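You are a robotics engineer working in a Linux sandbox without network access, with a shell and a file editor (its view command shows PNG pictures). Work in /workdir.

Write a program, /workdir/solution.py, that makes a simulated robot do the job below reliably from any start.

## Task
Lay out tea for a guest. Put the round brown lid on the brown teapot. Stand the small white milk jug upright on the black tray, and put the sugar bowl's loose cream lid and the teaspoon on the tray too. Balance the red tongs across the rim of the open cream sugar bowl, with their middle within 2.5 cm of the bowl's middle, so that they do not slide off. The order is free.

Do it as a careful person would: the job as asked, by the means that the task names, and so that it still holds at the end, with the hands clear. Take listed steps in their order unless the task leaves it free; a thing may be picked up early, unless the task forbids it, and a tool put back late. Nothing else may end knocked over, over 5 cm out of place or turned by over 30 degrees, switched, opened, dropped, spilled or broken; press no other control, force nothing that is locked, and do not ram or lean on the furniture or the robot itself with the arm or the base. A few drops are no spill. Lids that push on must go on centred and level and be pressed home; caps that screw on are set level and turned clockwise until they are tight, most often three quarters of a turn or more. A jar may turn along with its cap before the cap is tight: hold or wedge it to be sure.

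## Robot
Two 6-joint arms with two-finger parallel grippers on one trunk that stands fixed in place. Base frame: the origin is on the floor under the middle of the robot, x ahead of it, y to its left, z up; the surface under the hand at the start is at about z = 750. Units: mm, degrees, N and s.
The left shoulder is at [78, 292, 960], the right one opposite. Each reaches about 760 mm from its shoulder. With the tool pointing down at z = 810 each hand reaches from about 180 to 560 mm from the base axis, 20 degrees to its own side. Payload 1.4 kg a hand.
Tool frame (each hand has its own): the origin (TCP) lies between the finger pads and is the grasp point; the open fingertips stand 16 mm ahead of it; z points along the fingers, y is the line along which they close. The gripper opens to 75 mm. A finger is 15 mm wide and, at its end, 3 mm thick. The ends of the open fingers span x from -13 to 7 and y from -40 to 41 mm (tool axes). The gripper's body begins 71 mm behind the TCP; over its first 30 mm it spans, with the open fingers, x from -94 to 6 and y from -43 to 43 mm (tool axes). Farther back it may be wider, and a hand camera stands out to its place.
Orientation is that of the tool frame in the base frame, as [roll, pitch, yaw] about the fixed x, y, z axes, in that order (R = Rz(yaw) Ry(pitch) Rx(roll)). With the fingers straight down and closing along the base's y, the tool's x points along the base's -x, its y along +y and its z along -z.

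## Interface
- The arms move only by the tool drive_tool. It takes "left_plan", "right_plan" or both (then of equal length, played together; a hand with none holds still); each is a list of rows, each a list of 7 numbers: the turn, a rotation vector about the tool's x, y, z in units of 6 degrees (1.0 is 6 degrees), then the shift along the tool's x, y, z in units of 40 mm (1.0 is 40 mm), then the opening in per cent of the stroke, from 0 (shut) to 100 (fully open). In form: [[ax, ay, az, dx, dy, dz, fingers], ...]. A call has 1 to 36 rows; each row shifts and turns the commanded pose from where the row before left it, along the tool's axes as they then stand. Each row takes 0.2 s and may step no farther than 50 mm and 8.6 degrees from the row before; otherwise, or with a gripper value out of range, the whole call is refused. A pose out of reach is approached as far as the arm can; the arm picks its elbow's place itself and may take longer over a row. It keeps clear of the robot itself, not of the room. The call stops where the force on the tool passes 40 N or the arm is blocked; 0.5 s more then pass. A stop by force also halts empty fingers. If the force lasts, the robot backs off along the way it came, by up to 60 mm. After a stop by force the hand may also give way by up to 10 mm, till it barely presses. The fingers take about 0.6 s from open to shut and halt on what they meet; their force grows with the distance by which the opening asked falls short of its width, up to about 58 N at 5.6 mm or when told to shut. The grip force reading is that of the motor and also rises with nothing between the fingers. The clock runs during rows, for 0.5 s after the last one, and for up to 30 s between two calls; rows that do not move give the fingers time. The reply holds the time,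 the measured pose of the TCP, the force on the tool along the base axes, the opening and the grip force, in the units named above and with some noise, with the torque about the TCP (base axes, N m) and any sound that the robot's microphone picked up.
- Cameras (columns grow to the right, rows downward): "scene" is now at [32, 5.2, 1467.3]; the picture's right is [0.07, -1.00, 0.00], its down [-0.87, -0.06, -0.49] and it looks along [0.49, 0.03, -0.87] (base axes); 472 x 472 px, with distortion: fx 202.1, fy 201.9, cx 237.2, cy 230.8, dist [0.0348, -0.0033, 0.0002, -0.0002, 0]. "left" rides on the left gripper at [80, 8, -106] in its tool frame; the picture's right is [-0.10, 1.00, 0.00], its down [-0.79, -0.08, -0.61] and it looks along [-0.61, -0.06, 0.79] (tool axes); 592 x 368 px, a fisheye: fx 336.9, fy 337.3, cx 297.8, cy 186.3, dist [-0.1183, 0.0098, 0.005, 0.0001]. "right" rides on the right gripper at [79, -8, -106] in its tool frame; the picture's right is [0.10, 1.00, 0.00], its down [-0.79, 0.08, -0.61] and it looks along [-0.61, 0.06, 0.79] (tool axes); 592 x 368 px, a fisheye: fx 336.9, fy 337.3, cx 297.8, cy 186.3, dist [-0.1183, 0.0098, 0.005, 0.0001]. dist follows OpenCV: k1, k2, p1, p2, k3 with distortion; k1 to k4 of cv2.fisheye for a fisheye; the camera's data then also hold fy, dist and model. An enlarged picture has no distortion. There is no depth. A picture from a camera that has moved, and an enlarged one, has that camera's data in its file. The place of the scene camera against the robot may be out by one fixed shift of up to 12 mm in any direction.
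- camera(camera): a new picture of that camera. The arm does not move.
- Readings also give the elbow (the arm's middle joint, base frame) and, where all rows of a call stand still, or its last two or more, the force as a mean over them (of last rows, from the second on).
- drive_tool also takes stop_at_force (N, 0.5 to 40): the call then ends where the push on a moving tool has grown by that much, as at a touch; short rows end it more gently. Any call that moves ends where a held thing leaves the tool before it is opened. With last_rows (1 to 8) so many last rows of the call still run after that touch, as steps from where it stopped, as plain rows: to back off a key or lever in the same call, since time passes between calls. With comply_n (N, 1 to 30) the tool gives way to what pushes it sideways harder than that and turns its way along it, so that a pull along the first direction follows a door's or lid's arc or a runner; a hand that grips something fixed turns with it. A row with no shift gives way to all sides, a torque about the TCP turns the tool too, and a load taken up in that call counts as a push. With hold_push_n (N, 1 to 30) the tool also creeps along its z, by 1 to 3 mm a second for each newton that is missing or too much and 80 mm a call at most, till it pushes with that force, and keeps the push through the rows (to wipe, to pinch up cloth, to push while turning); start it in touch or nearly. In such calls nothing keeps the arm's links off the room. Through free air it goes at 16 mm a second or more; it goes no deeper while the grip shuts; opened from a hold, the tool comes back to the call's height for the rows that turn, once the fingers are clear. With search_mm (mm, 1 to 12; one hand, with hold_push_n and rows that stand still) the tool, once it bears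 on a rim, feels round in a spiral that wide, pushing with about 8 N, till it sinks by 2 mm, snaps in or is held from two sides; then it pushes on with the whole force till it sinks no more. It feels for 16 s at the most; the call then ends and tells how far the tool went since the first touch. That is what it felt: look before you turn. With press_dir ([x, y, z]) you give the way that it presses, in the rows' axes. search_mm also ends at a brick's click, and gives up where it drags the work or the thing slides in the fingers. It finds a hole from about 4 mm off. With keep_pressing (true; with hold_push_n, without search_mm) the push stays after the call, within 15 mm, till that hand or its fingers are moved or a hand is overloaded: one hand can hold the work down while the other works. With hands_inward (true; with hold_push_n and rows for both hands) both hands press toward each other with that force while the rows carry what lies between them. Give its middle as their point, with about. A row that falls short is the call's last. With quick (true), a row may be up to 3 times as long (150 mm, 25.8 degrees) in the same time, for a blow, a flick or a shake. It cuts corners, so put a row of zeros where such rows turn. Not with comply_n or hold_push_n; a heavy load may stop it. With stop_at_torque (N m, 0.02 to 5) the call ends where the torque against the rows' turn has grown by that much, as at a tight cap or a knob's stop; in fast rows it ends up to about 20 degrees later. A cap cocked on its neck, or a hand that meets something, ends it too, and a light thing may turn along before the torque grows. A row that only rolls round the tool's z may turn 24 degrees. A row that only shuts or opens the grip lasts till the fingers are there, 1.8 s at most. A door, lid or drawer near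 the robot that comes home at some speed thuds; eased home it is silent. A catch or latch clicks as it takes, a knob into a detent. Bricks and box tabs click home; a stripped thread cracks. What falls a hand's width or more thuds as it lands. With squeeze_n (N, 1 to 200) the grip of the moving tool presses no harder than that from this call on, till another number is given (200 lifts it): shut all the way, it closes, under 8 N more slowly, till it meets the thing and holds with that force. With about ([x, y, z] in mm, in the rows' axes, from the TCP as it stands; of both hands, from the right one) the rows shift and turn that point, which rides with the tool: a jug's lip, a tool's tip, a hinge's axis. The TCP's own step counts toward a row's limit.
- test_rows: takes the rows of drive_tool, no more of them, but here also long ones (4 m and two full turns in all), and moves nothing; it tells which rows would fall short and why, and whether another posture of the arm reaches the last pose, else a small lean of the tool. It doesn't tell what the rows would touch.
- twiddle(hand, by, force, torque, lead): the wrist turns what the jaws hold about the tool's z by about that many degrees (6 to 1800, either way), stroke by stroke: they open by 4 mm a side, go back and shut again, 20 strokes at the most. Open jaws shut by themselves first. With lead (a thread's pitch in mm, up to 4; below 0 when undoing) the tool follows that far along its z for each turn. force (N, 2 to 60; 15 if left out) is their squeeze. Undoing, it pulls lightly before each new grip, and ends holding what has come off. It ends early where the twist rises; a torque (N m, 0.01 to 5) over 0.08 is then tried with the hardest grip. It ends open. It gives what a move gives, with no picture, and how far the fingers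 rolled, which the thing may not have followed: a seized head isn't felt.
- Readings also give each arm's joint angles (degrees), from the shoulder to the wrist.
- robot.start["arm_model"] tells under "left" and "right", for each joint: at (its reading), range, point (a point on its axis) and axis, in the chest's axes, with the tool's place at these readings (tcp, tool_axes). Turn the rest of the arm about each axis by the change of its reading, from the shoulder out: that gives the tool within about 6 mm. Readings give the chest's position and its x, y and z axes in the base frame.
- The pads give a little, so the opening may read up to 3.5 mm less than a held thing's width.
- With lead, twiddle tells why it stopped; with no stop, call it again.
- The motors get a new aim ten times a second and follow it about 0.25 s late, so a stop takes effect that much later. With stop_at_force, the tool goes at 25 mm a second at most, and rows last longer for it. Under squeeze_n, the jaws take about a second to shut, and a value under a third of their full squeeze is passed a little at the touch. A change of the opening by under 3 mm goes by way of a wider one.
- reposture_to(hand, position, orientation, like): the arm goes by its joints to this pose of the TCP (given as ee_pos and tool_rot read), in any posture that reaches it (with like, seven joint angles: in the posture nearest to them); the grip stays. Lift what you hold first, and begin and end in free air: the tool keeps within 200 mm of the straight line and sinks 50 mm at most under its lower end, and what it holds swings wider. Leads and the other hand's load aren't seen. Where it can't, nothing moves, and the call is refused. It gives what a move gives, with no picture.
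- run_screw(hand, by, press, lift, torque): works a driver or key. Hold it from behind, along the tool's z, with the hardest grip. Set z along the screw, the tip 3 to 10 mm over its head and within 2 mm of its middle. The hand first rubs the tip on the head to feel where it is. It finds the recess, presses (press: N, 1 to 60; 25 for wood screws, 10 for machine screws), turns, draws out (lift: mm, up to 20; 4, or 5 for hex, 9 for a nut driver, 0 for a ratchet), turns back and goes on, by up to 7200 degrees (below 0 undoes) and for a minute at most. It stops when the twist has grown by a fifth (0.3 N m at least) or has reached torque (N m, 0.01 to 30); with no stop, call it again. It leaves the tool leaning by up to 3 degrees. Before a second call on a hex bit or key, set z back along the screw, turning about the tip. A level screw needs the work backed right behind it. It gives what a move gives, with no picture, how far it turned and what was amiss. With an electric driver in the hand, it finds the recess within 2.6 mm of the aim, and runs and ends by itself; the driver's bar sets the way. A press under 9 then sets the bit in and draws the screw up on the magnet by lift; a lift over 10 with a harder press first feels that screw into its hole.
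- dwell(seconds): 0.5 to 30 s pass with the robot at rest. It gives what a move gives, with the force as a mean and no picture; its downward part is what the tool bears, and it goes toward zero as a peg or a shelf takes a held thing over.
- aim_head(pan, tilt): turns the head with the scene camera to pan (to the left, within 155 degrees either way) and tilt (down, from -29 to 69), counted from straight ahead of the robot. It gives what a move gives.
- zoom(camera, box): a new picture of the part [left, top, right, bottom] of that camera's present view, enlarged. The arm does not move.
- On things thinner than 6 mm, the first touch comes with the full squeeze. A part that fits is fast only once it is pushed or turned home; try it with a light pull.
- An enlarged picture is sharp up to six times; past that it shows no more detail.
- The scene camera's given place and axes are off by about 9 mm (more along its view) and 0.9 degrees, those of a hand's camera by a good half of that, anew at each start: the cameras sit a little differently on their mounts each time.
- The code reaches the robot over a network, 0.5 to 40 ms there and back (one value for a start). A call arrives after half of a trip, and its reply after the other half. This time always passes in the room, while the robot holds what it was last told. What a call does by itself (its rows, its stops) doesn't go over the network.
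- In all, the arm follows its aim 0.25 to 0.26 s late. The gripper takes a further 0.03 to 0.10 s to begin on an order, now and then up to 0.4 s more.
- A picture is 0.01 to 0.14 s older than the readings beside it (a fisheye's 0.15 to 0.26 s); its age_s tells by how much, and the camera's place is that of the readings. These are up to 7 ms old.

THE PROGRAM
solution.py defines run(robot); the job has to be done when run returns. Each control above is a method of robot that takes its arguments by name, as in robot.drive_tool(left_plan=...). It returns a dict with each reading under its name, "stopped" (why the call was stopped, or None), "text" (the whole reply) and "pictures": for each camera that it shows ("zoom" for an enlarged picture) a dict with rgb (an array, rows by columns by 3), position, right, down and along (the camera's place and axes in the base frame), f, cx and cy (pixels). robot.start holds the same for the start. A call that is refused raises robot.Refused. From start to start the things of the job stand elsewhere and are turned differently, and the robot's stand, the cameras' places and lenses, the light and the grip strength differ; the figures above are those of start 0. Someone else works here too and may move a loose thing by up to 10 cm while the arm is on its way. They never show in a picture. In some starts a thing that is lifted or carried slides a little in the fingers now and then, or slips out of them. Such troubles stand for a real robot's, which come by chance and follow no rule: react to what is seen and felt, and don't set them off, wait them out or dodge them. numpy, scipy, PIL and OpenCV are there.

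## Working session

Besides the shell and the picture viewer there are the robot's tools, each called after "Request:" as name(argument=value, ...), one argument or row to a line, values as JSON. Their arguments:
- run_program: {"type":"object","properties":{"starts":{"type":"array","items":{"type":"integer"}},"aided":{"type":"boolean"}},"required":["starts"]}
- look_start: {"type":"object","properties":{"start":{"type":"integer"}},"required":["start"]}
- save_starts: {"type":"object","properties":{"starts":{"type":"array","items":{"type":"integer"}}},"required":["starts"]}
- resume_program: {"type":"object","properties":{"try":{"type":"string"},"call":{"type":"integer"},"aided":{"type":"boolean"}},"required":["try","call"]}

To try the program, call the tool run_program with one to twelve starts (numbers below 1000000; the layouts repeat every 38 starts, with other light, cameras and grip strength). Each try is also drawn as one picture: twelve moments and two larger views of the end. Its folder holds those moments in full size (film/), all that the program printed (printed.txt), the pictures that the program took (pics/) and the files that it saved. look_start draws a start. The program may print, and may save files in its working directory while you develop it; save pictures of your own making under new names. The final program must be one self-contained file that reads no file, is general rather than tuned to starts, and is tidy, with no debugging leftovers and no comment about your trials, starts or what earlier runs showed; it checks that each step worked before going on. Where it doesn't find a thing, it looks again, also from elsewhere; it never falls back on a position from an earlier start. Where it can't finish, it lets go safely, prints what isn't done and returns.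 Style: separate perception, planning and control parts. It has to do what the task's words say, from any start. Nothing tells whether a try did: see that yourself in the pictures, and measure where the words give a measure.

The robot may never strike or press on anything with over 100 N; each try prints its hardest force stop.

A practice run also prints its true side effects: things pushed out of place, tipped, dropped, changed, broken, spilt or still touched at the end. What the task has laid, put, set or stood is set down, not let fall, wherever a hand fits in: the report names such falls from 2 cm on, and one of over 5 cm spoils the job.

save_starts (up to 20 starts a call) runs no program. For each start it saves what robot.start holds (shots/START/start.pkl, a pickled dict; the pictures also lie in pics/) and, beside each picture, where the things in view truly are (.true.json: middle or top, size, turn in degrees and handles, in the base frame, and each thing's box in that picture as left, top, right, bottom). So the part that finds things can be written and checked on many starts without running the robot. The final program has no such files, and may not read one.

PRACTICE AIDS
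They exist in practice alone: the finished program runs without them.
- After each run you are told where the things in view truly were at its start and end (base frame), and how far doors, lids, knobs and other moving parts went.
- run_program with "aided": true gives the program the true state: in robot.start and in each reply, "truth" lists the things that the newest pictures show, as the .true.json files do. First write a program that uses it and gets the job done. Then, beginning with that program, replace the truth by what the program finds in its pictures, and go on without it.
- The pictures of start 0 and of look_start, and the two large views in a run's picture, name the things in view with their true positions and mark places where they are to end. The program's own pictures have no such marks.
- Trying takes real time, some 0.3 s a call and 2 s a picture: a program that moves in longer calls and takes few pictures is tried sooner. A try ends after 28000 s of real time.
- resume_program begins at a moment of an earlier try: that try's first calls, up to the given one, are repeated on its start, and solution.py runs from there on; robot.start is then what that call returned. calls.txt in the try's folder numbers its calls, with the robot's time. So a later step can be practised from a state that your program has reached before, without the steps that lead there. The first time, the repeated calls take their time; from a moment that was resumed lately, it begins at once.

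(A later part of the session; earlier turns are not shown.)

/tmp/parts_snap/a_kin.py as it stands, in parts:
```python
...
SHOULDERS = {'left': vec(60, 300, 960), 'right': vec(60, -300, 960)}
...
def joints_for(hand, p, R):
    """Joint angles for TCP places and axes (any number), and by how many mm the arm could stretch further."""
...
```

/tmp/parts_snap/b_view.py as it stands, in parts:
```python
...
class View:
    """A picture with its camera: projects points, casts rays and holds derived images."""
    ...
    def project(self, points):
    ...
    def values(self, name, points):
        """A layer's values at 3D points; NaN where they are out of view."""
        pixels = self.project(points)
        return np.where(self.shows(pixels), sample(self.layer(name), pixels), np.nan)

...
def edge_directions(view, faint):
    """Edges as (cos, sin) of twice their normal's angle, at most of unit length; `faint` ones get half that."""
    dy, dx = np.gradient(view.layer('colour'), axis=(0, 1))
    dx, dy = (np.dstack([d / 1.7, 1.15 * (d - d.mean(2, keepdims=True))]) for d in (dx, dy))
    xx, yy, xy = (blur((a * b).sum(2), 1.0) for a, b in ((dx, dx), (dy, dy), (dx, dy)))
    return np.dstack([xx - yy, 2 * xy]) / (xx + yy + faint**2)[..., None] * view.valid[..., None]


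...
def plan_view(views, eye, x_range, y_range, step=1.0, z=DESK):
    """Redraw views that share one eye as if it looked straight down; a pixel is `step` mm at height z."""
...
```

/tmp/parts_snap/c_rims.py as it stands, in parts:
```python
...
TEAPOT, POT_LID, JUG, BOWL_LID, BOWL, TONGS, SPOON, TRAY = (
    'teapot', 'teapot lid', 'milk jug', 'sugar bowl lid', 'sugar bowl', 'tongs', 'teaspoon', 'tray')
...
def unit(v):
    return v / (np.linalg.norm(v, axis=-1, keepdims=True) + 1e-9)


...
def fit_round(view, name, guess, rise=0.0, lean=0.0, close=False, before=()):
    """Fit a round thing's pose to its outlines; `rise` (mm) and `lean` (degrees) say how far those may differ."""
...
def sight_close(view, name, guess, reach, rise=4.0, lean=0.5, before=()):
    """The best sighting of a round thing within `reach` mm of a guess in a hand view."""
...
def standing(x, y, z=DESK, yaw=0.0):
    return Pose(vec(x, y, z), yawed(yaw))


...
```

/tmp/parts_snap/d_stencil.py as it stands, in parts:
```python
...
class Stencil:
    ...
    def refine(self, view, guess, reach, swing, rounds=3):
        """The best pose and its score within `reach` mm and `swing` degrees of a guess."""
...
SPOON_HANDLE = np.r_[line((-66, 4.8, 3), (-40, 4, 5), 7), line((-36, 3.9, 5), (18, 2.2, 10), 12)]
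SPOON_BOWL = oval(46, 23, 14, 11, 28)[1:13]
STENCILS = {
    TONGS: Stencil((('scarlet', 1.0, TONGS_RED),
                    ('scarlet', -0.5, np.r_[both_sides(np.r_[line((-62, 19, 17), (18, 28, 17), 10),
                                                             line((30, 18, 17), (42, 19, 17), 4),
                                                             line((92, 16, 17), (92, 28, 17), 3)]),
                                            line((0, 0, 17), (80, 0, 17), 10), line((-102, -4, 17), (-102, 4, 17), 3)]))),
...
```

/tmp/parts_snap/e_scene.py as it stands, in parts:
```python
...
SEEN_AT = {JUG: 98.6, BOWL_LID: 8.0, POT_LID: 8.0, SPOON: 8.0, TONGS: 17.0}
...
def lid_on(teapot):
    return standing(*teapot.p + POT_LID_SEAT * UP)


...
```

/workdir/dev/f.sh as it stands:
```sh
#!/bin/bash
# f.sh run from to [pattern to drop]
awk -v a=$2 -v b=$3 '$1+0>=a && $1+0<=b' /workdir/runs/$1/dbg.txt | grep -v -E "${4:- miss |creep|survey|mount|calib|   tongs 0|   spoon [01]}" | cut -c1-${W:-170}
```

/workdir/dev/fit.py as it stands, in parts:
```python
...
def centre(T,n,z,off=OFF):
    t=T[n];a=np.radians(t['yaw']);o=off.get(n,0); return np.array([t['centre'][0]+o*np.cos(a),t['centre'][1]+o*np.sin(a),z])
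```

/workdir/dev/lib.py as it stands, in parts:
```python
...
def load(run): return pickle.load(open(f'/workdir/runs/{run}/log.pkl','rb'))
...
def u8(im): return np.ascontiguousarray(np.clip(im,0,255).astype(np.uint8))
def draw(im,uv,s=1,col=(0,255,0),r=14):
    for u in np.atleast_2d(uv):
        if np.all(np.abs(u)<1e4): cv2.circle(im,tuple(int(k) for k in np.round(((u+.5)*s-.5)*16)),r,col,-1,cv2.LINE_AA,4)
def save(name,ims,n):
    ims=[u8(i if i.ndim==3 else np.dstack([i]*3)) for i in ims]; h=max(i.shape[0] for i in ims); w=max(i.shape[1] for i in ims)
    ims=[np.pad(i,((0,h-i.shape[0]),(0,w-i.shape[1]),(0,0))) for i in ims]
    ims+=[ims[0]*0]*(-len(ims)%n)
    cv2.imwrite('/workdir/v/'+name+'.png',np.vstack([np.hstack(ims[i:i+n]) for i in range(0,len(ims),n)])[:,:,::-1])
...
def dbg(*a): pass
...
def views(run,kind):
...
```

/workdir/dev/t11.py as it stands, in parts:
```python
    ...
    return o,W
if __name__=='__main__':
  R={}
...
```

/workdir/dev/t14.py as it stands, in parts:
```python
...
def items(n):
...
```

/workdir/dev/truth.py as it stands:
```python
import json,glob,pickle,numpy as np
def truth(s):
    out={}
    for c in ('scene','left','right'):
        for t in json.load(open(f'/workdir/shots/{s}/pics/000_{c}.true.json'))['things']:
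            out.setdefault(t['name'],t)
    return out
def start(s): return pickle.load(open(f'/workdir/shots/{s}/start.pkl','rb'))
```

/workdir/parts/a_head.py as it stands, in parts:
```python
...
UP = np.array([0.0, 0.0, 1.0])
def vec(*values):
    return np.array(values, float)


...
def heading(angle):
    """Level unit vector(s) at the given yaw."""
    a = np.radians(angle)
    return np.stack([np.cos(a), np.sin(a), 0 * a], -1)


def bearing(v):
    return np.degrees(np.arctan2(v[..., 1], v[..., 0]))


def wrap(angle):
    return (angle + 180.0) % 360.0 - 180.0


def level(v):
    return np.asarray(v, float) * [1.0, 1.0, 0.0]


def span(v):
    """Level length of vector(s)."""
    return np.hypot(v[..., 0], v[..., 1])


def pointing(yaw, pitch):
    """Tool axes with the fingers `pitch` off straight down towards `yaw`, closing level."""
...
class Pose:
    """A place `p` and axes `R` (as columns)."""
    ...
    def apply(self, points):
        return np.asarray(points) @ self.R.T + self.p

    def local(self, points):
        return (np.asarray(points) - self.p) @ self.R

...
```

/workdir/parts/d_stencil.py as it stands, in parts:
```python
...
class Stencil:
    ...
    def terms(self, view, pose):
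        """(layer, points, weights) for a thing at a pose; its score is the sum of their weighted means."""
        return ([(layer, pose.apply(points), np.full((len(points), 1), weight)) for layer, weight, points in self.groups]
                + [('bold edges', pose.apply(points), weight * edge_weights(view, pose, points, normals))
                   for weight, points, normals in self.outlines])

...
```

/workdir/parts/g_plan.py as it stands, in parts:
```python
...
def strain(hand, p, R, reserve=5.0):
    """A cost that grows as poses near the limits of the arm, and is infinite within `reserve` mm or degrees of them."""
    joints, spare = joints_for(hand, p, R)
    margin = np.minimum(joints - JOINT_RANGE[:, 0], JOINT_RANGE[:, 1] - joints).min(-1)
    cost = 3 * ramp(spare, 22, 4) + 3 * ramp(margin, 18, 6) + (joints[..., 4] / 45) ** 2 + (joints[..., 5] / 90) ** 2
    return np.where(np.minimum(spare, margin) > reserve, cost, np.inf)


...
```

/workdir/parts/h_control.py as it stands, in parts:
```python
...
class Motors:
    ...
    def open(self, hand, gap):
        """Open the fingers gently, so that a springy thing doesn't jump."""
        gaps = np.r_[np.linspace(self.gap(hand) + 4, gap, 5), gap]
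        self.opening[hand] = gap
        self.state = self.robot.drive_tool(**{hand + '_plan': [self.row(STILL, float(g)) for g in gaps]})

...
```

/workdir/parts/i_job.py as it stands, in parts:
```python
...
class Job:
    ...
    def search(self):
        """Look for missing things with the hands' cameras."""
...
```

View /workdir/v/a.png

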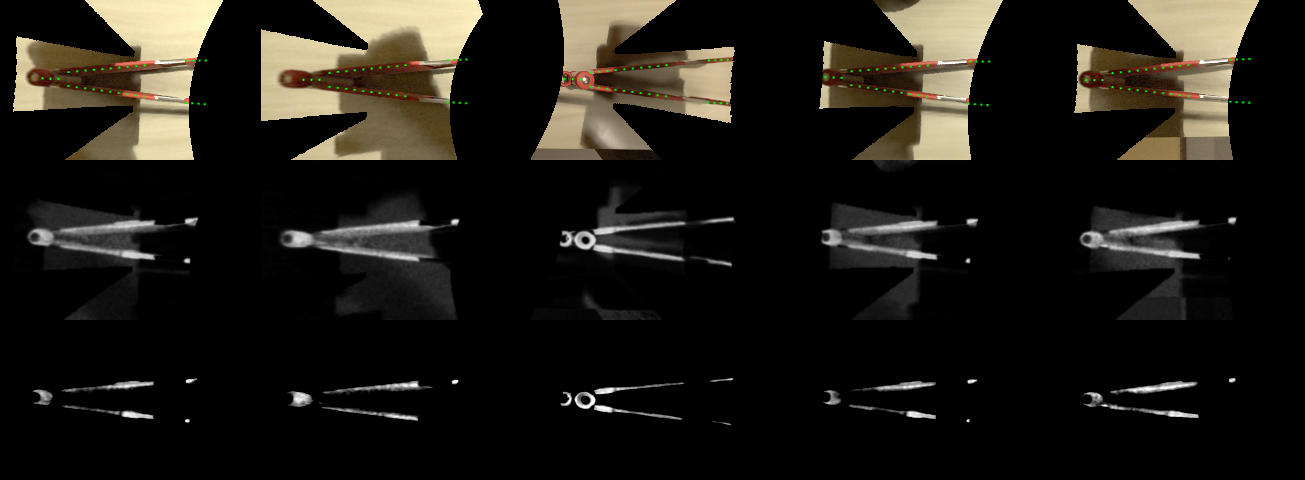

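```bash
cd /workdir/dev && cat > t24.py <<'E'
from lib import *
data=[]
for run in sys.argv[1:]:
    L=load(run); T={}
    tr={}
    for i,(t,d) in enumerate(L):
        for x in d.get('truth') or []:
            if 'centre' in x: T[x['name']]=x
        tr[i]=dict(T)
    for o in views(run,'hand'):
        if o['load']!=POT_LID: continue
        T=tr[o['i']]; lid=vec(*T[POT_LID]['centre'])-20*UP; pot=vec(*T[TEAPOT]['centre'])+2.8*heading(T[TEAPOT]['yaw'])-47*UP
        if span(lid-pot)>20: continue
        data.append(dict(run=run,i=o['i'],view=o['view'],lid=o['tool']@Pose(*o['held']),pot=o['things'][TEAPOT],true=lid-pot-84*UP,tool=o['tool'],tilt=T[POT_LID].get('tilt')))
for d in data:
    v=d['view']; d['pk']=dict(rgb=v.rgb.astype(np.uint8),position=v.pose.p,right=v.pose.R[:,0],down=v.pose.R[:,1],along=v.pose.R[:,2],f=v.focal[0],fy=v.focal[1],cx=v.centre[0],cy=v.centre[1],dist=v.dist,model='fisheye'); d['valid']=v.valid
    for k in ('lid','pot','tool'): d[k]=(d[k].p,d[k].R)
    del d['view']
pickle.dump(data,open('/tmp/lidviews.pkl','wb')); print(len(data))
E
python3 t24.py 015_start1 015_start2 015_start4 016_start2 016_start5 016_start6 016_start7 016_start8 016_start9
cat > t25.py <<'E'
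from lib import *
def data():
    for d in pickle.load(open('/tmp/lidviews.pkl','rb')):
        d['view']=View(d['pk']); d['view'].valid=d['valid']
        for k in ('lid','pot','tool'): d[k]=Pose(*d[k])
        yield d
if __name__=='__main__':
  for d in data():
    v=d['view']; lid=sight_close(v,POT_LID,d['lid'],10,5.,6.); pot=sight_close(v,TEAPOT,d['pot'],22,4.,.5,[(POT_LID,lid.pose)])
    e=lid.pose.p-lid_on(pot.pose).p-d['true']; s=v.pose.p-lid.pose.p; a=-unit(level(s)); c=np.cross(UP,a)
    print(d['run'],d['i'],'slope %.1f h %.0f  err along %.1f across %.1f z %.1f  sup %.2f %.2f'%(span(s)/s[2],d['true'][2],e@a,e@c,e[2],lid.support,pot.support),'lid tilt',np.degrees([lid.pose.R[:,2]@a,lid.pose.R[:,2]@c]).round(1),d['tilt'],'pot',np.degrees([pot.pose.R[:,2]@a,pot.pose.R[:,2]@c]).round(1))
E
python3 t25.py; cd ..; for r in 016_start{2,6,7,8,9}; do grep -E ' rim |lid above' runs/$r/dbg.txt | tr '\n' ';' | cut -c1-400; echo; done
```

```text
37
015_start1 64 slope 1.5 h 27  err along -0.7 across -0.4 z 3.7  sup 0.74 0.60 lid tilt [ 1.2 -0.7] 0 pot [-0.1 -0.3]
015_start1 67 slope 1.6 h 16  err along -0.1 across -0.4 z 3.1  sup 0.77 0.61 lid tilt [ 1.  -0.4] 0 pot [-0.1 -0.4]
015_start2 60 slope 1.3 h 28  err along -1.2 across -1.4 z 3.3  sup 0.79 0.81 lid tilt [-0.3  0.2] 1 pot [-0.3 -0.5]
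015_start2 68 slope 1.3 h 13  err along -2.9 across -1.1 z 3.4  sup 0.76 0.83 lid tilt [ 0.6 -0.1] 1 pot [-0.7 -0.9]
015_start2 87 slope 1.3 h 18  err along -2.3 across -1.8 z 2.8  sup 0.75 0.80 lid tilt [-0.3  0. ] 0 pot [-0.5 -0.6]
015_start2 103 slope 1.3 h 18  err along -2.6 across -1.2 z 2.3  sup 0.70 0.80 lid tilt [ 0.1 -0.1] 0 pot [-0.6 -0.6]
015_start2 123 slope 1.3 h 18  err along -2.7 across -1.7 z 2.6  sup 0.77 0.87 lid tilt [-0.7 -0.1] 1 pot [-0.6 -0.8]
015_start4 63 slope 1.3 h 24  err along 1.5 across 0.4 z 0.5  sup 0.82 0.76 lid tilt [ 1.  -0.6] 1 pot [-0.1 -0.2]
015_start4 66 slope 1.4 h 19  err along 2.2 across -0.3 z 1.5  sup 0.82 0.75 lid tilt [ 0.3 -0.2] 0 pot [-0.3 -0.1]
016_start2 58 slope 1.3 h 27  err along 0.4 across -1.5 z 2.0  sup 0.75 0.78 lid tilt [ 1.2 -0.5] 1 pot [-0.3 -0.7]
016_start2 62 slope 1.3 h 15  err along -2.2 across -1.5 z 2.7  sup 0.73 0.80 lid tilt [-0.5  0. ] 0 pot [-0.5 -0.7]
016_start2 83 slope 1.3 h 19  err along -2.2 across -1.8 z 3.0  sup 0.75 0.86 lid tilt [-0.5 -0.1] 0 pot [-0.6 -0.7]
016_start5 71 slope 2.3 h 28  err along 1.5 across -1.9 z 2.8  sup 0.67 0.75 lid tilt [0.5 0.4] 1 pot [ 0.3 -0.6]
016_start5 78 slope 2.3 h 13  err along 1.5 across -2.2 z 2.1  sup 0.69 0.85 lid tilt [-0.1 -1.1] 0 pot [ 0.  -0.7]
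016_start5 105 slope 2.3 h 17  err along 1.5 across -2.6 z 2.1  sup 0.66 0.89 lid tilt [1.6 1.2] 1 pot [-0.2 -0.7]
016_start5 119 slope 2.6 h 19  err along 1.0 across -2.1 z 2.0  sup 0.73 0.87 lid tilt [ 0.7 -0.7] 1 pot [ 0.  -0.8]
016_start5 134 slope 2.8 h 17  err along 3.1 across -2.3 z 2.1  sup 0.70 0.81 lid tilt [-1.8 -0.8] 1 pot [ 0.2 -0.8]
016_start5 150 slope 2.5 h 16  err along 1.0 across -2.3 z 2.6  sup 0.68 0.84 lid tilt [2.5 0.7] 2 pot [ 0.2 -0.7]
016_start5 166 slope 2.9 h 17  err along 2.7 across -2.5 z 1.9  sup 0.73 0.86 lid tilt [-1.1 -0.7] 1 pot [ 0.  -0.7]
016_start6 68 slope 1.2 h 31  err along -2.5 across -1.9 z 3.9  sup 0.79 0.71 lid tilt [ 1.  -0.4] 1 pot [-0.1 -1.2]
016_start6 72 slope 1.3 h 11  err along -1.0 across -2.5 z 3.0  sup 0.82 0.75 lid tilt [ 0.3 -0.1] 1 pot [ 0.  -1.4]
016_start6 91 slope 1.3 h 16  err along -0.8 across -3.0 z 2.6  sup 0.79 0.73 lid tilt [-0.   0.1] 1 pot [-0.1 -1.6]
016_start6 105 slope 1.3 h 17  err along -2.2 across -3.1 z 3.3  sup 0.81 0.70 lid tilt [0.1 0.2] 1 pot [-0.2 -1.7]
016_start6 119 slope 1.3 h 16  err along -2.2 across -2.8 z 2.8  sup 0.81 0.76 lid tilt [-0.1 -0.4] 0 pot [-0.3 -1.8]
016_start7 58 slope 1.3 h 25  err along -1.0 across -1.4 z 3.4  sup 0.81 0.88 lid tilt [ 0.6 -0.6] 1 pot [-0.1 -0.4]
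016_start7 62 slope 1.3 h 17  err along -1.2 across -1.4 z 3.5  sup 0.80 0.88 lid tilt [ 0.  -0.1] 0 pot [-0.2 -0.5]
016_start7 81 slope 1.3 h 17  err along -1.1 across -1.4 z 2.2  sup 0.81 0.87 lid tilt [0.6 0.2] 1 pot [-0.4 -0.5]
016_start8 68 slope 1.4 h 32  err along 0.2 across -1.6 z 2.0  sup 0.83 0.87 lid tilt [0.5 0.3] 1 pot [ 0.  -0.6]
016_start8 72 slope 1.4 h 15  err along -2.4 across -2.1 z 2.6  sup 0.79 0.91 lid tilt [-0.7  0. ] 1 pot [-0.2 -0.6]
016_start8 90 slope 1.4 h 17  err along -2.4 across -2.2 z 3.2  sup 0.82 0.92 lid tilt [-0.4  0.1] 1 pot [-0.3 -0.6]
016_start9 59 slope 1.3 h 22  err along -2.6 across -1.6 z 3.6  sup 0.86 0.81 lid tilt [ 1.2 -0.8] 2 pot [-0.1 -0.9]
016_start9 62 slope 1.3 h 16  err along -1.4 across -2.8 z 2.2  sup 0.84 0.75 lid tilt [ 0.4 -0.4] 1 pot [-0.5 -1.4]
016_start9 85 slope 1.3 h 15  err along -2.2 across -3.1 z 2.8  sup 0.82 0.80 lid tilt [ 0.4 -0.2] 1 pot [-0.7 -1.6]
016_start9 96 slope 1.3 h 18  err along -2.6 across -3.5 z 2.6  sup 0.84 0.79 lid tilt [-0.3  0.1] 1 pot [-0.9 -1.7]
016_start9 110 slope 1.4 h 18  err along -2.6 across -3.1 z 2.5  sup 0.85 0.78 lid tilt [-0.6 -0.2] 1 pot [-0.9 -1.7]
016_start9 122 slope 1.3 h 15  err along -3.6 across -3.2 z 2.4  sup 0.84 0.79 lid tilt [0.5 0.1] 1 pot [-1.  -1.6]
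016_start9 135 slope 1.3 h 16  err along -3.2 across -3.4 z 1.7  sup 0.82 0.80 lid tilt [0.5 0.1] 1 pot [-1.  -1.6]
67 70.9   rim 3.44 ahead [1.   0.05] 1.23;78 79.1   lid above -1.19;83 82.3   rim 3.4 ahead [1.   0.05] 1.14;96 92.1   lid above -6.68;

77 87.7   rim 3.72 ahead [1.   0.07] 1.14;87 94.9   lid above -0.14;91 97.3   rim 3.69 ahead [1.   0.06] 1.13;100 103.9   lid above -0.24;105 107.1   rim 3.99 ahead [1.   0.06] 1.1;115 114.6   lid above -0.25;119 117.0   rim 3.89 ahead [1.   0.07] 1.13;128 123.6   lid above -7.91;

69 70.1   rim 3.12 ahead [ 1.   -0.01] 1.14;76 75.2   lid above -0.36;81 78.3   rim 2.71 ahead [ 1.   -0.02] 1.15;95 88.6   lid above -6.1;

80 89.7   rim 3.05 ahead [0.99 0.1 ] 1.27;86 94.1   lid above -0.06;90 96.6   rim 2.9 ahead [1.   0.09] 1.19;98 102.7   lid above -6.2;

71 72.3   rim 2.83 ahead [0.99 0.11] 1.17;79 78.0   lid above -0.75;85 82.1   rim 3.38 ahead [1.   0.08] 1.2;92 87.3   lid above -1.51;96 89.7   rim 2.95 ahead [0.99 0.1 ] 1.16;106 97.1   lid above 2.71;110 99.5   rim 2.98 ahead [1.   0.09] 1.16;117 104.7   lid above -1.14;122 108.0   rim 2.44 ahead [1.   0.09] 1.17;129 113.6   lid above -0.42;135 117.5   rim 2.74 ahead [1.   0.09] 1.2;144 124.1  
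```

```bash
cd /workdir/dev && cat > t26.py <<'E'
from t25 import *
import collections
def ev(lean=.5,show=True):
    R=collections.defaultdict(list)
    for d in D:
        v=d['view']; lid=fit_round(v,POT_LID,d['L'],5.,6.,True); pot=fit_round(v,TEAPOT,d['P'],4.,lean,True,[(POT_LID,lid.pose)])
        e=lid.pose.p-pot.pose.apply(84*UP); e=e-pot.pose.R@d['true']; s=v.pose.p-lid.pose.p; a=-unit(level(s)); c=np.cross(UP,a)
        R[d['run']].append([e@a,e@c,e[2],span(s)/s[2],np.degrees(pot.pose.R[:,2]@a),np.degrees(pot.pose.R[:,2]@c)])
    if show:
        for r,x in R.items(): print(r,np.mean(x,0).round(1),np.std(x,0)[:3].round(1))
    M=np.array([np.mean(x,0) for x in R.values()]); print('lean',lean,M.mean(0)[:3],M.std(0)[:3])
D=list(data())
for d in D:
    v=d['view']; d['L']=sight_close(v,POT_LID,d['lid'],10,5.,6.).pose; P=sight_close(v,TEAPOT,d['pot'],22,4.,.5,[(POT_LID,d['L'])]).pose; d['P']=standing(*P.apply(92*UP)-92*UP)
ev(); ev(.05,0); ev(2.)
E
python3 t26.py
```

```text
015_start1 [-0.9  0.1  3.7  1.5 -0.1 -0.4] [0.3 0.1 0.2]
015_start2 [-1.4 -0.2  3.   1.3 -0.3 -0.6] [0.4 0.3 0.4]
015_start4 [-0.1  0.3  1.8  1.3 -0.2 -0.1] [0.4 0.4 0.5]
016_start2 [-1.1 -0.4  2.9  1.3 -0.3 -0.6] [0.1 0.2 0.2]
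016_start5 [ 1.7 -1.   2.1  2.5  0.  -0.7] [0.9 0.2 0.3]
016_start6 [-1.4 -0.   3.   1.3 -0.1 -1.3] [0.6 0.3 0.6]
016_start7 [-0.7 -0.6  3.1  1.3 -0.2 -0.5] [0.1 0.  0.4]
016_start8 [-1.9 -1.   2.9  1.4 -0.1 -0.5] [0.1 0.2 0.2]
016_start9 [-1.3 -0.4  2.6  1.3 -0.3 -1.3] [0.7 0.2 0.5]
lean 0.5 [-0.8  -0.34  2.79] [1.01 0.43 0.51]
lean 0.05 [-0.72 -0.54  2.81] [0.89 0.46 0.49]
015_start1 [-1.2  0.2  4.   1.5 -0.1 -0.7] [0.  0.1 0.6]
015_start2 [-1.3 -0.2  2.7  1.3 -0.8 -0.7] [0.5 0.4 0.3]
015_start4 [ 0.   0.3  1.6  1.3 -0.9 -0.1] [0.3 0.4 0.6]
016_start2 [-1.  -0.3  2.7  1.3 -0.9 -0.7] [0.1 0.2 0.2]
016_start5 [ 1.7 -1.   2.1  2.5 -0.  -0.7] [0.9 0.2 0.4]
016_start6 [-1.6  0.2  3.1  1.3 -0.5 -1.7] [0.6 0.3 0.9]
016_start7 [-0.7 -0.6  3.   1.3 -0.4 -0.5] [0.1 0.  0.4]
016_start8 [-1.9 -1.   2.8  1.4 -0.4 -0.6] [0.1 0.2 0.3]
016_start9 [-1.2 -0.3  2.3  1.3 -0.9 -1.6] [0.5 0.2 0.4]
lean 2.0 [-0.81 -0.28  2.7 ] [1.04 0.45 0.64]
```

```bash
cd /workdir/dev && W=130 ./f.sh 016_start7 153 192 ' miss |creep|survey|   tongs 0|   spoon [01]|held' | head -14; cat > t27.py <<'E'
from lib import *
import os
if not os.path.exists('/tmp/spoonviews.pkl'):
    data=[]
    for run in '015_start1 015_start2 015_start4 016_start2 016_start5 016_start6 016_start7 016_start8 016_start9'.split():
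        for o in views(run,'hand'):
            g=o['things'].get(SPOON)
            if g is None or o['load'] or span(o['tool'].p-g.p)>45 or g.p[0]<245 or g.p[1]<-200: continue
            view=o['view']; x,y,z=g.p
            plan = plan_view([view], view.pose.p, (x - 130, x + 130), (y - 130, y + 130), z=z + SEEN_AT[SPOON])
            data.append((run,o['i'],plan.rgb,plan.valid,plan.pose.p,plan.pose.R,plan.focal,plan.centre,g.p,g.R))
    pickle.dump(data,open('/tmp/spoonviews.pkl','wb'))
def data():
    for run,i,rgb,valid,p,R,f,c,gp,gR in pickle.load(open('/tmp/spoonviews.pkl','rb')):
        v=View(dict(rgb=rgb,position=p,right=R[:,0],down=R[:,1],along=R[:,2],f=f[0],cx=c[0],cy=c[1])); v.valid=cv2.erode(valid.astype(np.uint8), np.ones((5, 5))) > 0
        yield run,i,v,Pose(gp,gR)
if __name__=='__main__':
  ims=[]
  for run,i,v,g in data():
    out=[]
    for faint in (.08,.04,.025):
        v.layers['bold edges']=edge_directions(v,faint).astype(np.float32)
        p,s=STENCILS[SPOON].refine(v,g,20,10); d=g.local(p.p)
        null=max(STENCILS[SPOON].refine(v,standing(*g.apply(vec(0,y,0)),bearing(g.R[:,0])+a),12,8)[1] for y,a in ((35,0),(-35,0),(0,60)))
        out.append('%.2f (%3.0f %3.0f %3.0f) n%.2f'%(s,d[0],d[1],wrap(bearing(p.R[:,0])-bearing(g.R[:,0])),null))
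        if faint==.04: im=u8((v.rgb/255)**.6*255); draw(im,v.project(p.apply(np.r_[SPOON_HANDLE,SPOON_BOWL]))[::2],r=8); ims.append(im[40:220,40:220])
    print(run[4:],i,' | '.join(out))
  save('a',ims,8)
E
python3 t27.py
```

```text
153 144.4 MOVE teaspoon right 3.96 True 5.0 [314.23 -36.28 767.96] [ 351.7  -355.72  755.  ]
156 155.0   locate teaspoon 0.54 [0.22 0.89 0.  ] 3.0
160 157.8   locate teaspoon 0.58 [9.33 4.44 0.  ] 5.0
165        TRUE teaspoon [314. -34. 757.  12.] 0.0 
166        TRUE teaspoon [315. -33. 757.  16.] 1.0 
167 162.9   touch -1.32
168        TRUE teaspoon [315. -33. 757.  18.] 1.0 
170 164.6   locate teaspoon 0.71 [-8.67 -4.89  0.  ] -3.5
170 164.6 pad at [24.26 -6.97  7.46]
171        TRUE teaspoon [325. -27. 757.  11.] -1.0 
171 166.4 gap 5.3
172        TRUE teaspoon [322. -29. 780.   5.] -1.0 
174 168.5 carry 3.24 [ 351.7  -355.72  755.  ] 38.04
175        TRUE teaspoon [ 377. -349.  795.    4.] 10.0 
start1 132 0.97 ( -4  -2   1) n0.24 | 1.06 ( -4  -2   1) n0.36 | 1.10 ( -4  -2   1) n0.42
start1 136 0.99 ( -0  -0  -1) n0.27 | 1.08 ( -0  -0  -1) n0.34 | 1.11 ( -0  -0  -1) n0.37
start1 141 0.93 (  2   0  -1) n0.25 | 0.99 (  2   0  -1) n0.31 | 1.01 (  2   0  -1) n0.36
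start2 228 1.06 (  3   2   0) n0.29 | 1.15 (  3   2   1) n0.36 | 1.18 (  3   2   1) n0.40
start2 232 1.04 ( -2   0   0) n0.32 | 1.12 ( -3  -1   1) n0.42 | 1.14 ( -3  -1   1) n0.48
start2 239 1.05 (  0   0   0) n0.31 | 1.13 (  0   0   0) n0.45 | 1.17 (  0   0   0) n0.53
start4 139 0.79 (  0  -1   1) n0.35 | 0.84 ( -2  -1   0) n0.40 | 0.87 ( -3  -1  -1) n0.57
start4 144 0.90 (  1   0   0) n0.35 | 0.95 (  1  -0   1) n0.43 | 0.97 (  1  -0   1) n0.47
start4 151 0.92 (  0  -0   0) n0.28 | 0.98 (  0  -0   0) n0.34 | 1.00 (  0  -0   0) n0.38
start2 157 0.97 (  2   2   0) n0.18 | 1.05 (  2   2   0) n0.26 | 1.07 (  2   2   0) n0.31
start2 161 0.95 ( -0  -0   1) n0.22 | 1.01 ( -0  -0   1) n0.30 | 1.03 ( -0  -0   1) n0.34
start2 171 1.00 (  1  -1   0) n0.28 | 1.06 (  1  -1   0) n0.40 | 1.07 (  1  -1   0) n0.48
start2 249 0.57 ( -2  -7  -8) n0.41 | 0.65 ( -4 -10  -6) n0.46 | 0.70 ( -4 -10  -6) n0.51
start2 259 0.38 ( -9  -3   0) n0.32 | 0.48 ( 11   2   1) n0.36 | 0.53 ( 11   2   1) n0.38
start5 252 0.75 ( -9  -1   1) n0.37 | 0.83 ( -9  -1   1) n0.51 | 0.85 ( -9  -1   1) n0.59
start5 256 0.71 (  1  -1  -1) n0.46 | 0.79 (  1  -0  -1) n0.61 | 0.81 (  1  -0  -1) n0.67
start5 267 0.71 (  5  -1   0) n0.36 | 0.78 (  5  -1   0) n0.44 | 0.80 (  5  -0   0) n0.48
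start6 190 0.59 (-11  -2   2) n0.24 | 0.67 (-11  -2   2) n0.31 | 0.69 (-13  -2   2) n0.35
start6 194 0.84 ( -1  -0  -2) n0.31 | 0.93 ( -1  -1  -2) n0.35 | 0.95 ( -1  -1  -2) n0.38
start6 204 0.77 ( -2   1   0) n0.40 | 0.84 ( -2   1   0) n0.45 | 0.86 ( -2   1   0) n0.48
start6 343 0.32 (-13   7  -7) n0.26 | 0.37 (-13   7  -7) n0.30 | 0.43 ( -5   4 -11) n0.33
start6 360 0.32 (-19   8 -10) n0.30 | 0.40 (-19   9  11) n0.34 | 0.48 ( 19  17  -3) n0.37
start6 377 0.56 ( 19  10 -10) n0.30 | 0.61 ( 23  10 -10) n0.30 | 0.62 ( 23  10 -10) n0.33
start7 156 0.54 (  0   1   3) n0.37 | 0.62 (  0   1   4) n0.50 | 0.65 (  0   1   4) n0.56
start7 160 0.58 (  9   4   5) n0.32 | 0.68 (  9   4   5) n0.44 | 0.70 (  9   4   5) n0.49
start7 170 0.71 ( -9  -4  -3) n0.28 | 0.80 ( -9  -4  -3) n0.35 | 0.82 ( -9  -4  -3) n0.39
start7 246 0.45 ( -3   2   8) n0.36 | 0.52 ( -3   2   8) n0.38 | 0.59 (-21  -7 -14) n0.41
start7 250 0.64 ( 22   2   8) n0.37 | 0.72 ( 22   3   9) n0.45 | 0.73 ( 22   3   9) n0.49
start7 254 0.64 ( 23   1   6) n0.46 | 0.69 ( 23   1   6) n0.54 | 0.70 ( 23   1   6) n0.60
start7 268 0.44 (-19 -20   2) n0.43 | 0.57 ( 23  11  -2) n0.52 | 0.63 ( 23  11  -3) n0.57
start7 272 0.47 (-15  -7  -8) n0.56 | 0.54 (-14  -6  -7) n0.60 | 0.56 (-14  -6  -7) n0.62
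start7 286 0.48 ( -2 -20   0) n0.48 | 0.56 ( -2 -20   0) n0.56 | 0.58 ( -2 -20   0) n0.58
start7 290 0.46 (-14  13   1) n0.43 | 0.53 (-13  15  -1) n0.54 | 0.56 (-14  14   1) n0.62
start7 294 0.51 ( 17  -4  -9) n0.49 | 0.58 ( 18  -3 -10) n0.66 | 0.61 ( 18  -3  -9) n0.71
start7 308 0.61 ( -3  -0   2) n0.44 | 0.66 ( -3  -0   2) n0.51 | 0.67 ( -8  -3 -10) n0.54
start7 312 0.63 ( -2  -1   2) n0.44 | 0.68 ( -2  -1   2) n0.50 | 0.65 (-21  -8 -10) n0.54
start7 316 0.63 (  5   1   2) n0.47 | 0.67 ( -2  -2 -11) n0.55 | 0.72 ( -2  -2 -10) n0.59
start8 187 0.53 ( 10   1  -9) n0.31 | 0.58 ( 10   1  -9) n0.35 | 0.61 ( -0   1  -1) n0.36
start8 191 0.47 (-15  -2   8) n0.16 | 0.54 (-15  -2   8) n0.20 | 0.55 (-15  -2   7) n0.19
start8 205 0.60 ( -2   1   0) n0.18 | 0.69 ( -2   1   0) n0.19 | 0.72 ( -2   1   0) n0.19
start8 209 0.57 (  0  -1   0) n0.26 | 0.65 (  0  -1   0) n0.25 | 0.68 (  1  -1   0) n0.23
start8 219 0.58 ( -2  -1   0) n0.20 | 0.63 ( -2  -0   0) n0.23 | 0.65 ( -2  -0   0) n0.23
start9 204 0.71 ( -3  -0  -4) n0.36 | 0.78 ( -3  -0  -4) n0.44 | 0.80 ( -3  -0  -4) n0.46
start9 208 0.76 ( -2  -6   9) n0.50 | 0.84 ( -3  -7   9) n0.38 | 0.86 ( -3  -7   9) n0.37
start9 218 0.68 ( -0  -0   0) n0.28 | 0.72 ( -0   0   0) n0.33 | 0.73 ( -0   0   0) n0.34
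```

View /workdir/v/a.png

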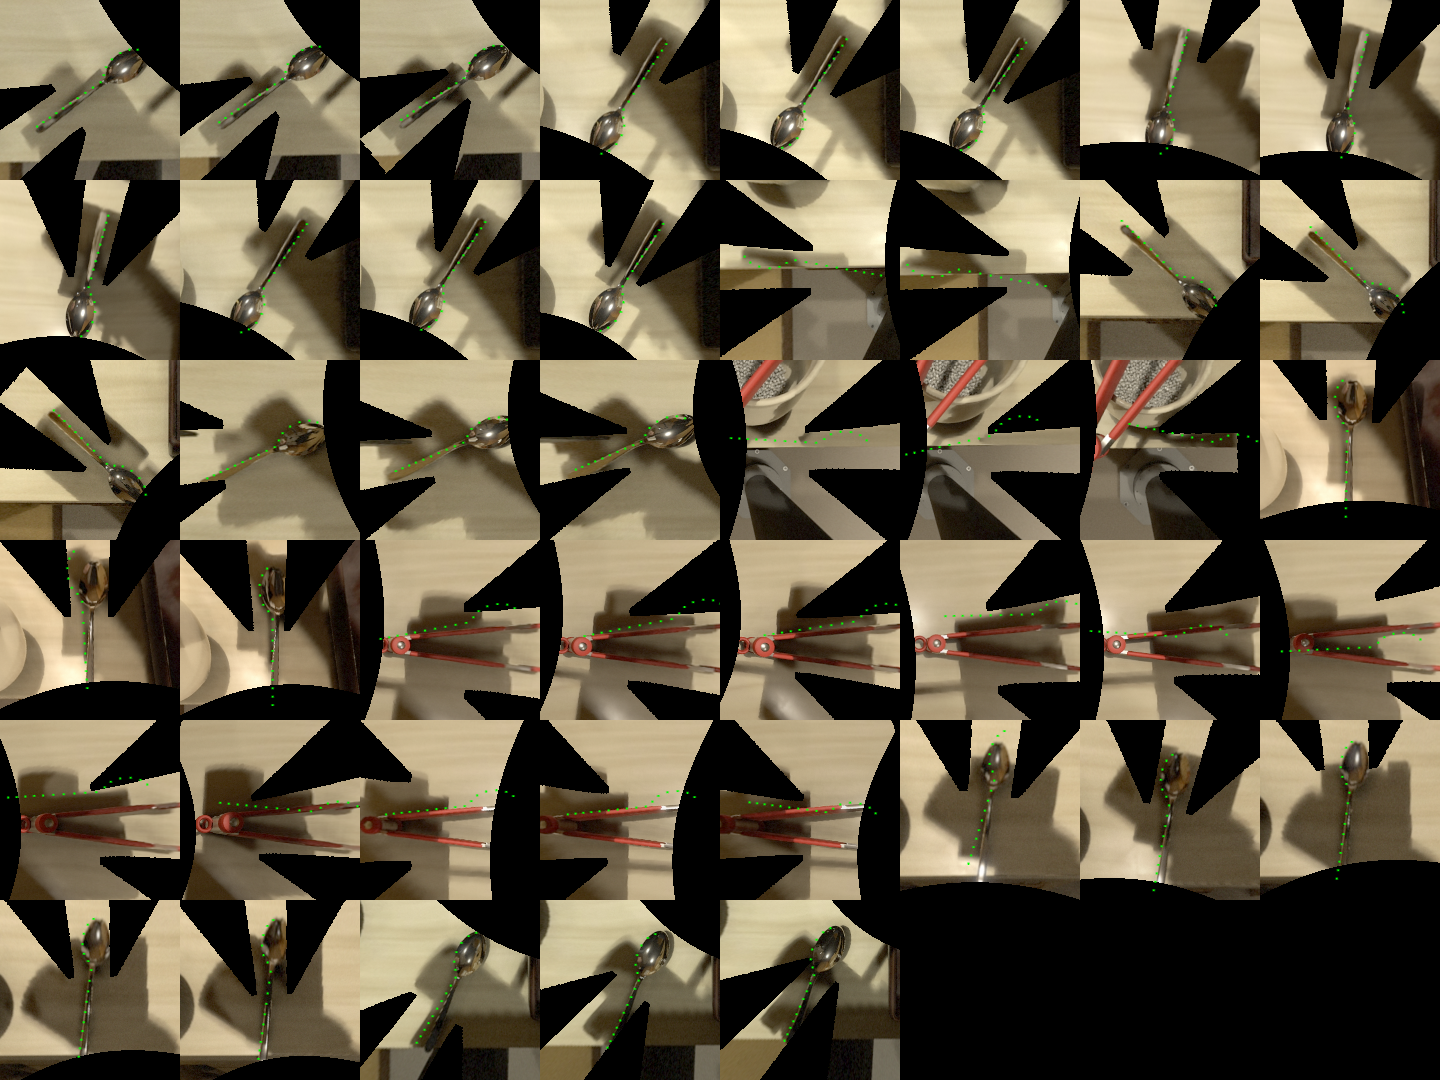

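```bash
cd /workdir/dev && python3 - <<'E'
from lib import *
import re
free=[];end=[]
for f in glob.glob('../runs/016_*/dbg.txt'):
    for l in open(f):
        m=re.search(r'creep \[(.*?)\] (\S+) (\S+) \[(.*)\]',l)
        if m:
            lag,b=float(m[2]),float(m[3])
            if b==0: free.append(lag)
            if b>4: end.append(lag)
print(np.percentile(free,[0,5,50,95,100]),np.percentile(end,[0,5,50,95,100]))
for r,sw,p in [(330,0,0),(330,0,10),(420,0,15),(420,50,15),(420,60,25),(480,60,25),(500,60,30),(260,0,-10),(500,0,25)]:
    P=Pose(level(SHOULDERS['left'])+r*heading(0)+950*UP,pointing(sw,p)); print(r,sw,p,joints_for('left',P.p,P.R)[0].round(),strain('left',P.p,P.R))
E
```

```text
[-14.39  -9.62   2.1    5.51   8.37] [-5.69 -3.93  9.2  14.96 18.94]
330 0 0 [ 0. 23. 84. 73.  0. -0.] 0.812365880443501
330 0 10 [ 0. 13. 96. 61.  0. -0.] 1.8328309477743446e-34
420 0 15 [ 0. 29. 74. 62.  0. -0.] 4.0716872356157e-34
420 50 15 [-0. 31. 71. 68. 11. 49.] 0.3620284296745694
420 60 25 [-4. 27. 78. 64. 22. 61.] 0.7105782341059981
480 60 25 [-3. 43. 51. 73. 22. 61.] 1.5657103810674042
500 60 30 [-5. 47. 45. 73. 27. 61.] 2.0956009297191707
260 0 -10 [ 0. 17. 95. 78. -0. -0.] 2.118867549478722
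500 0 25 [ 0. 39. 60. 56.  0. -0.] 1.085621581350326e-33
```

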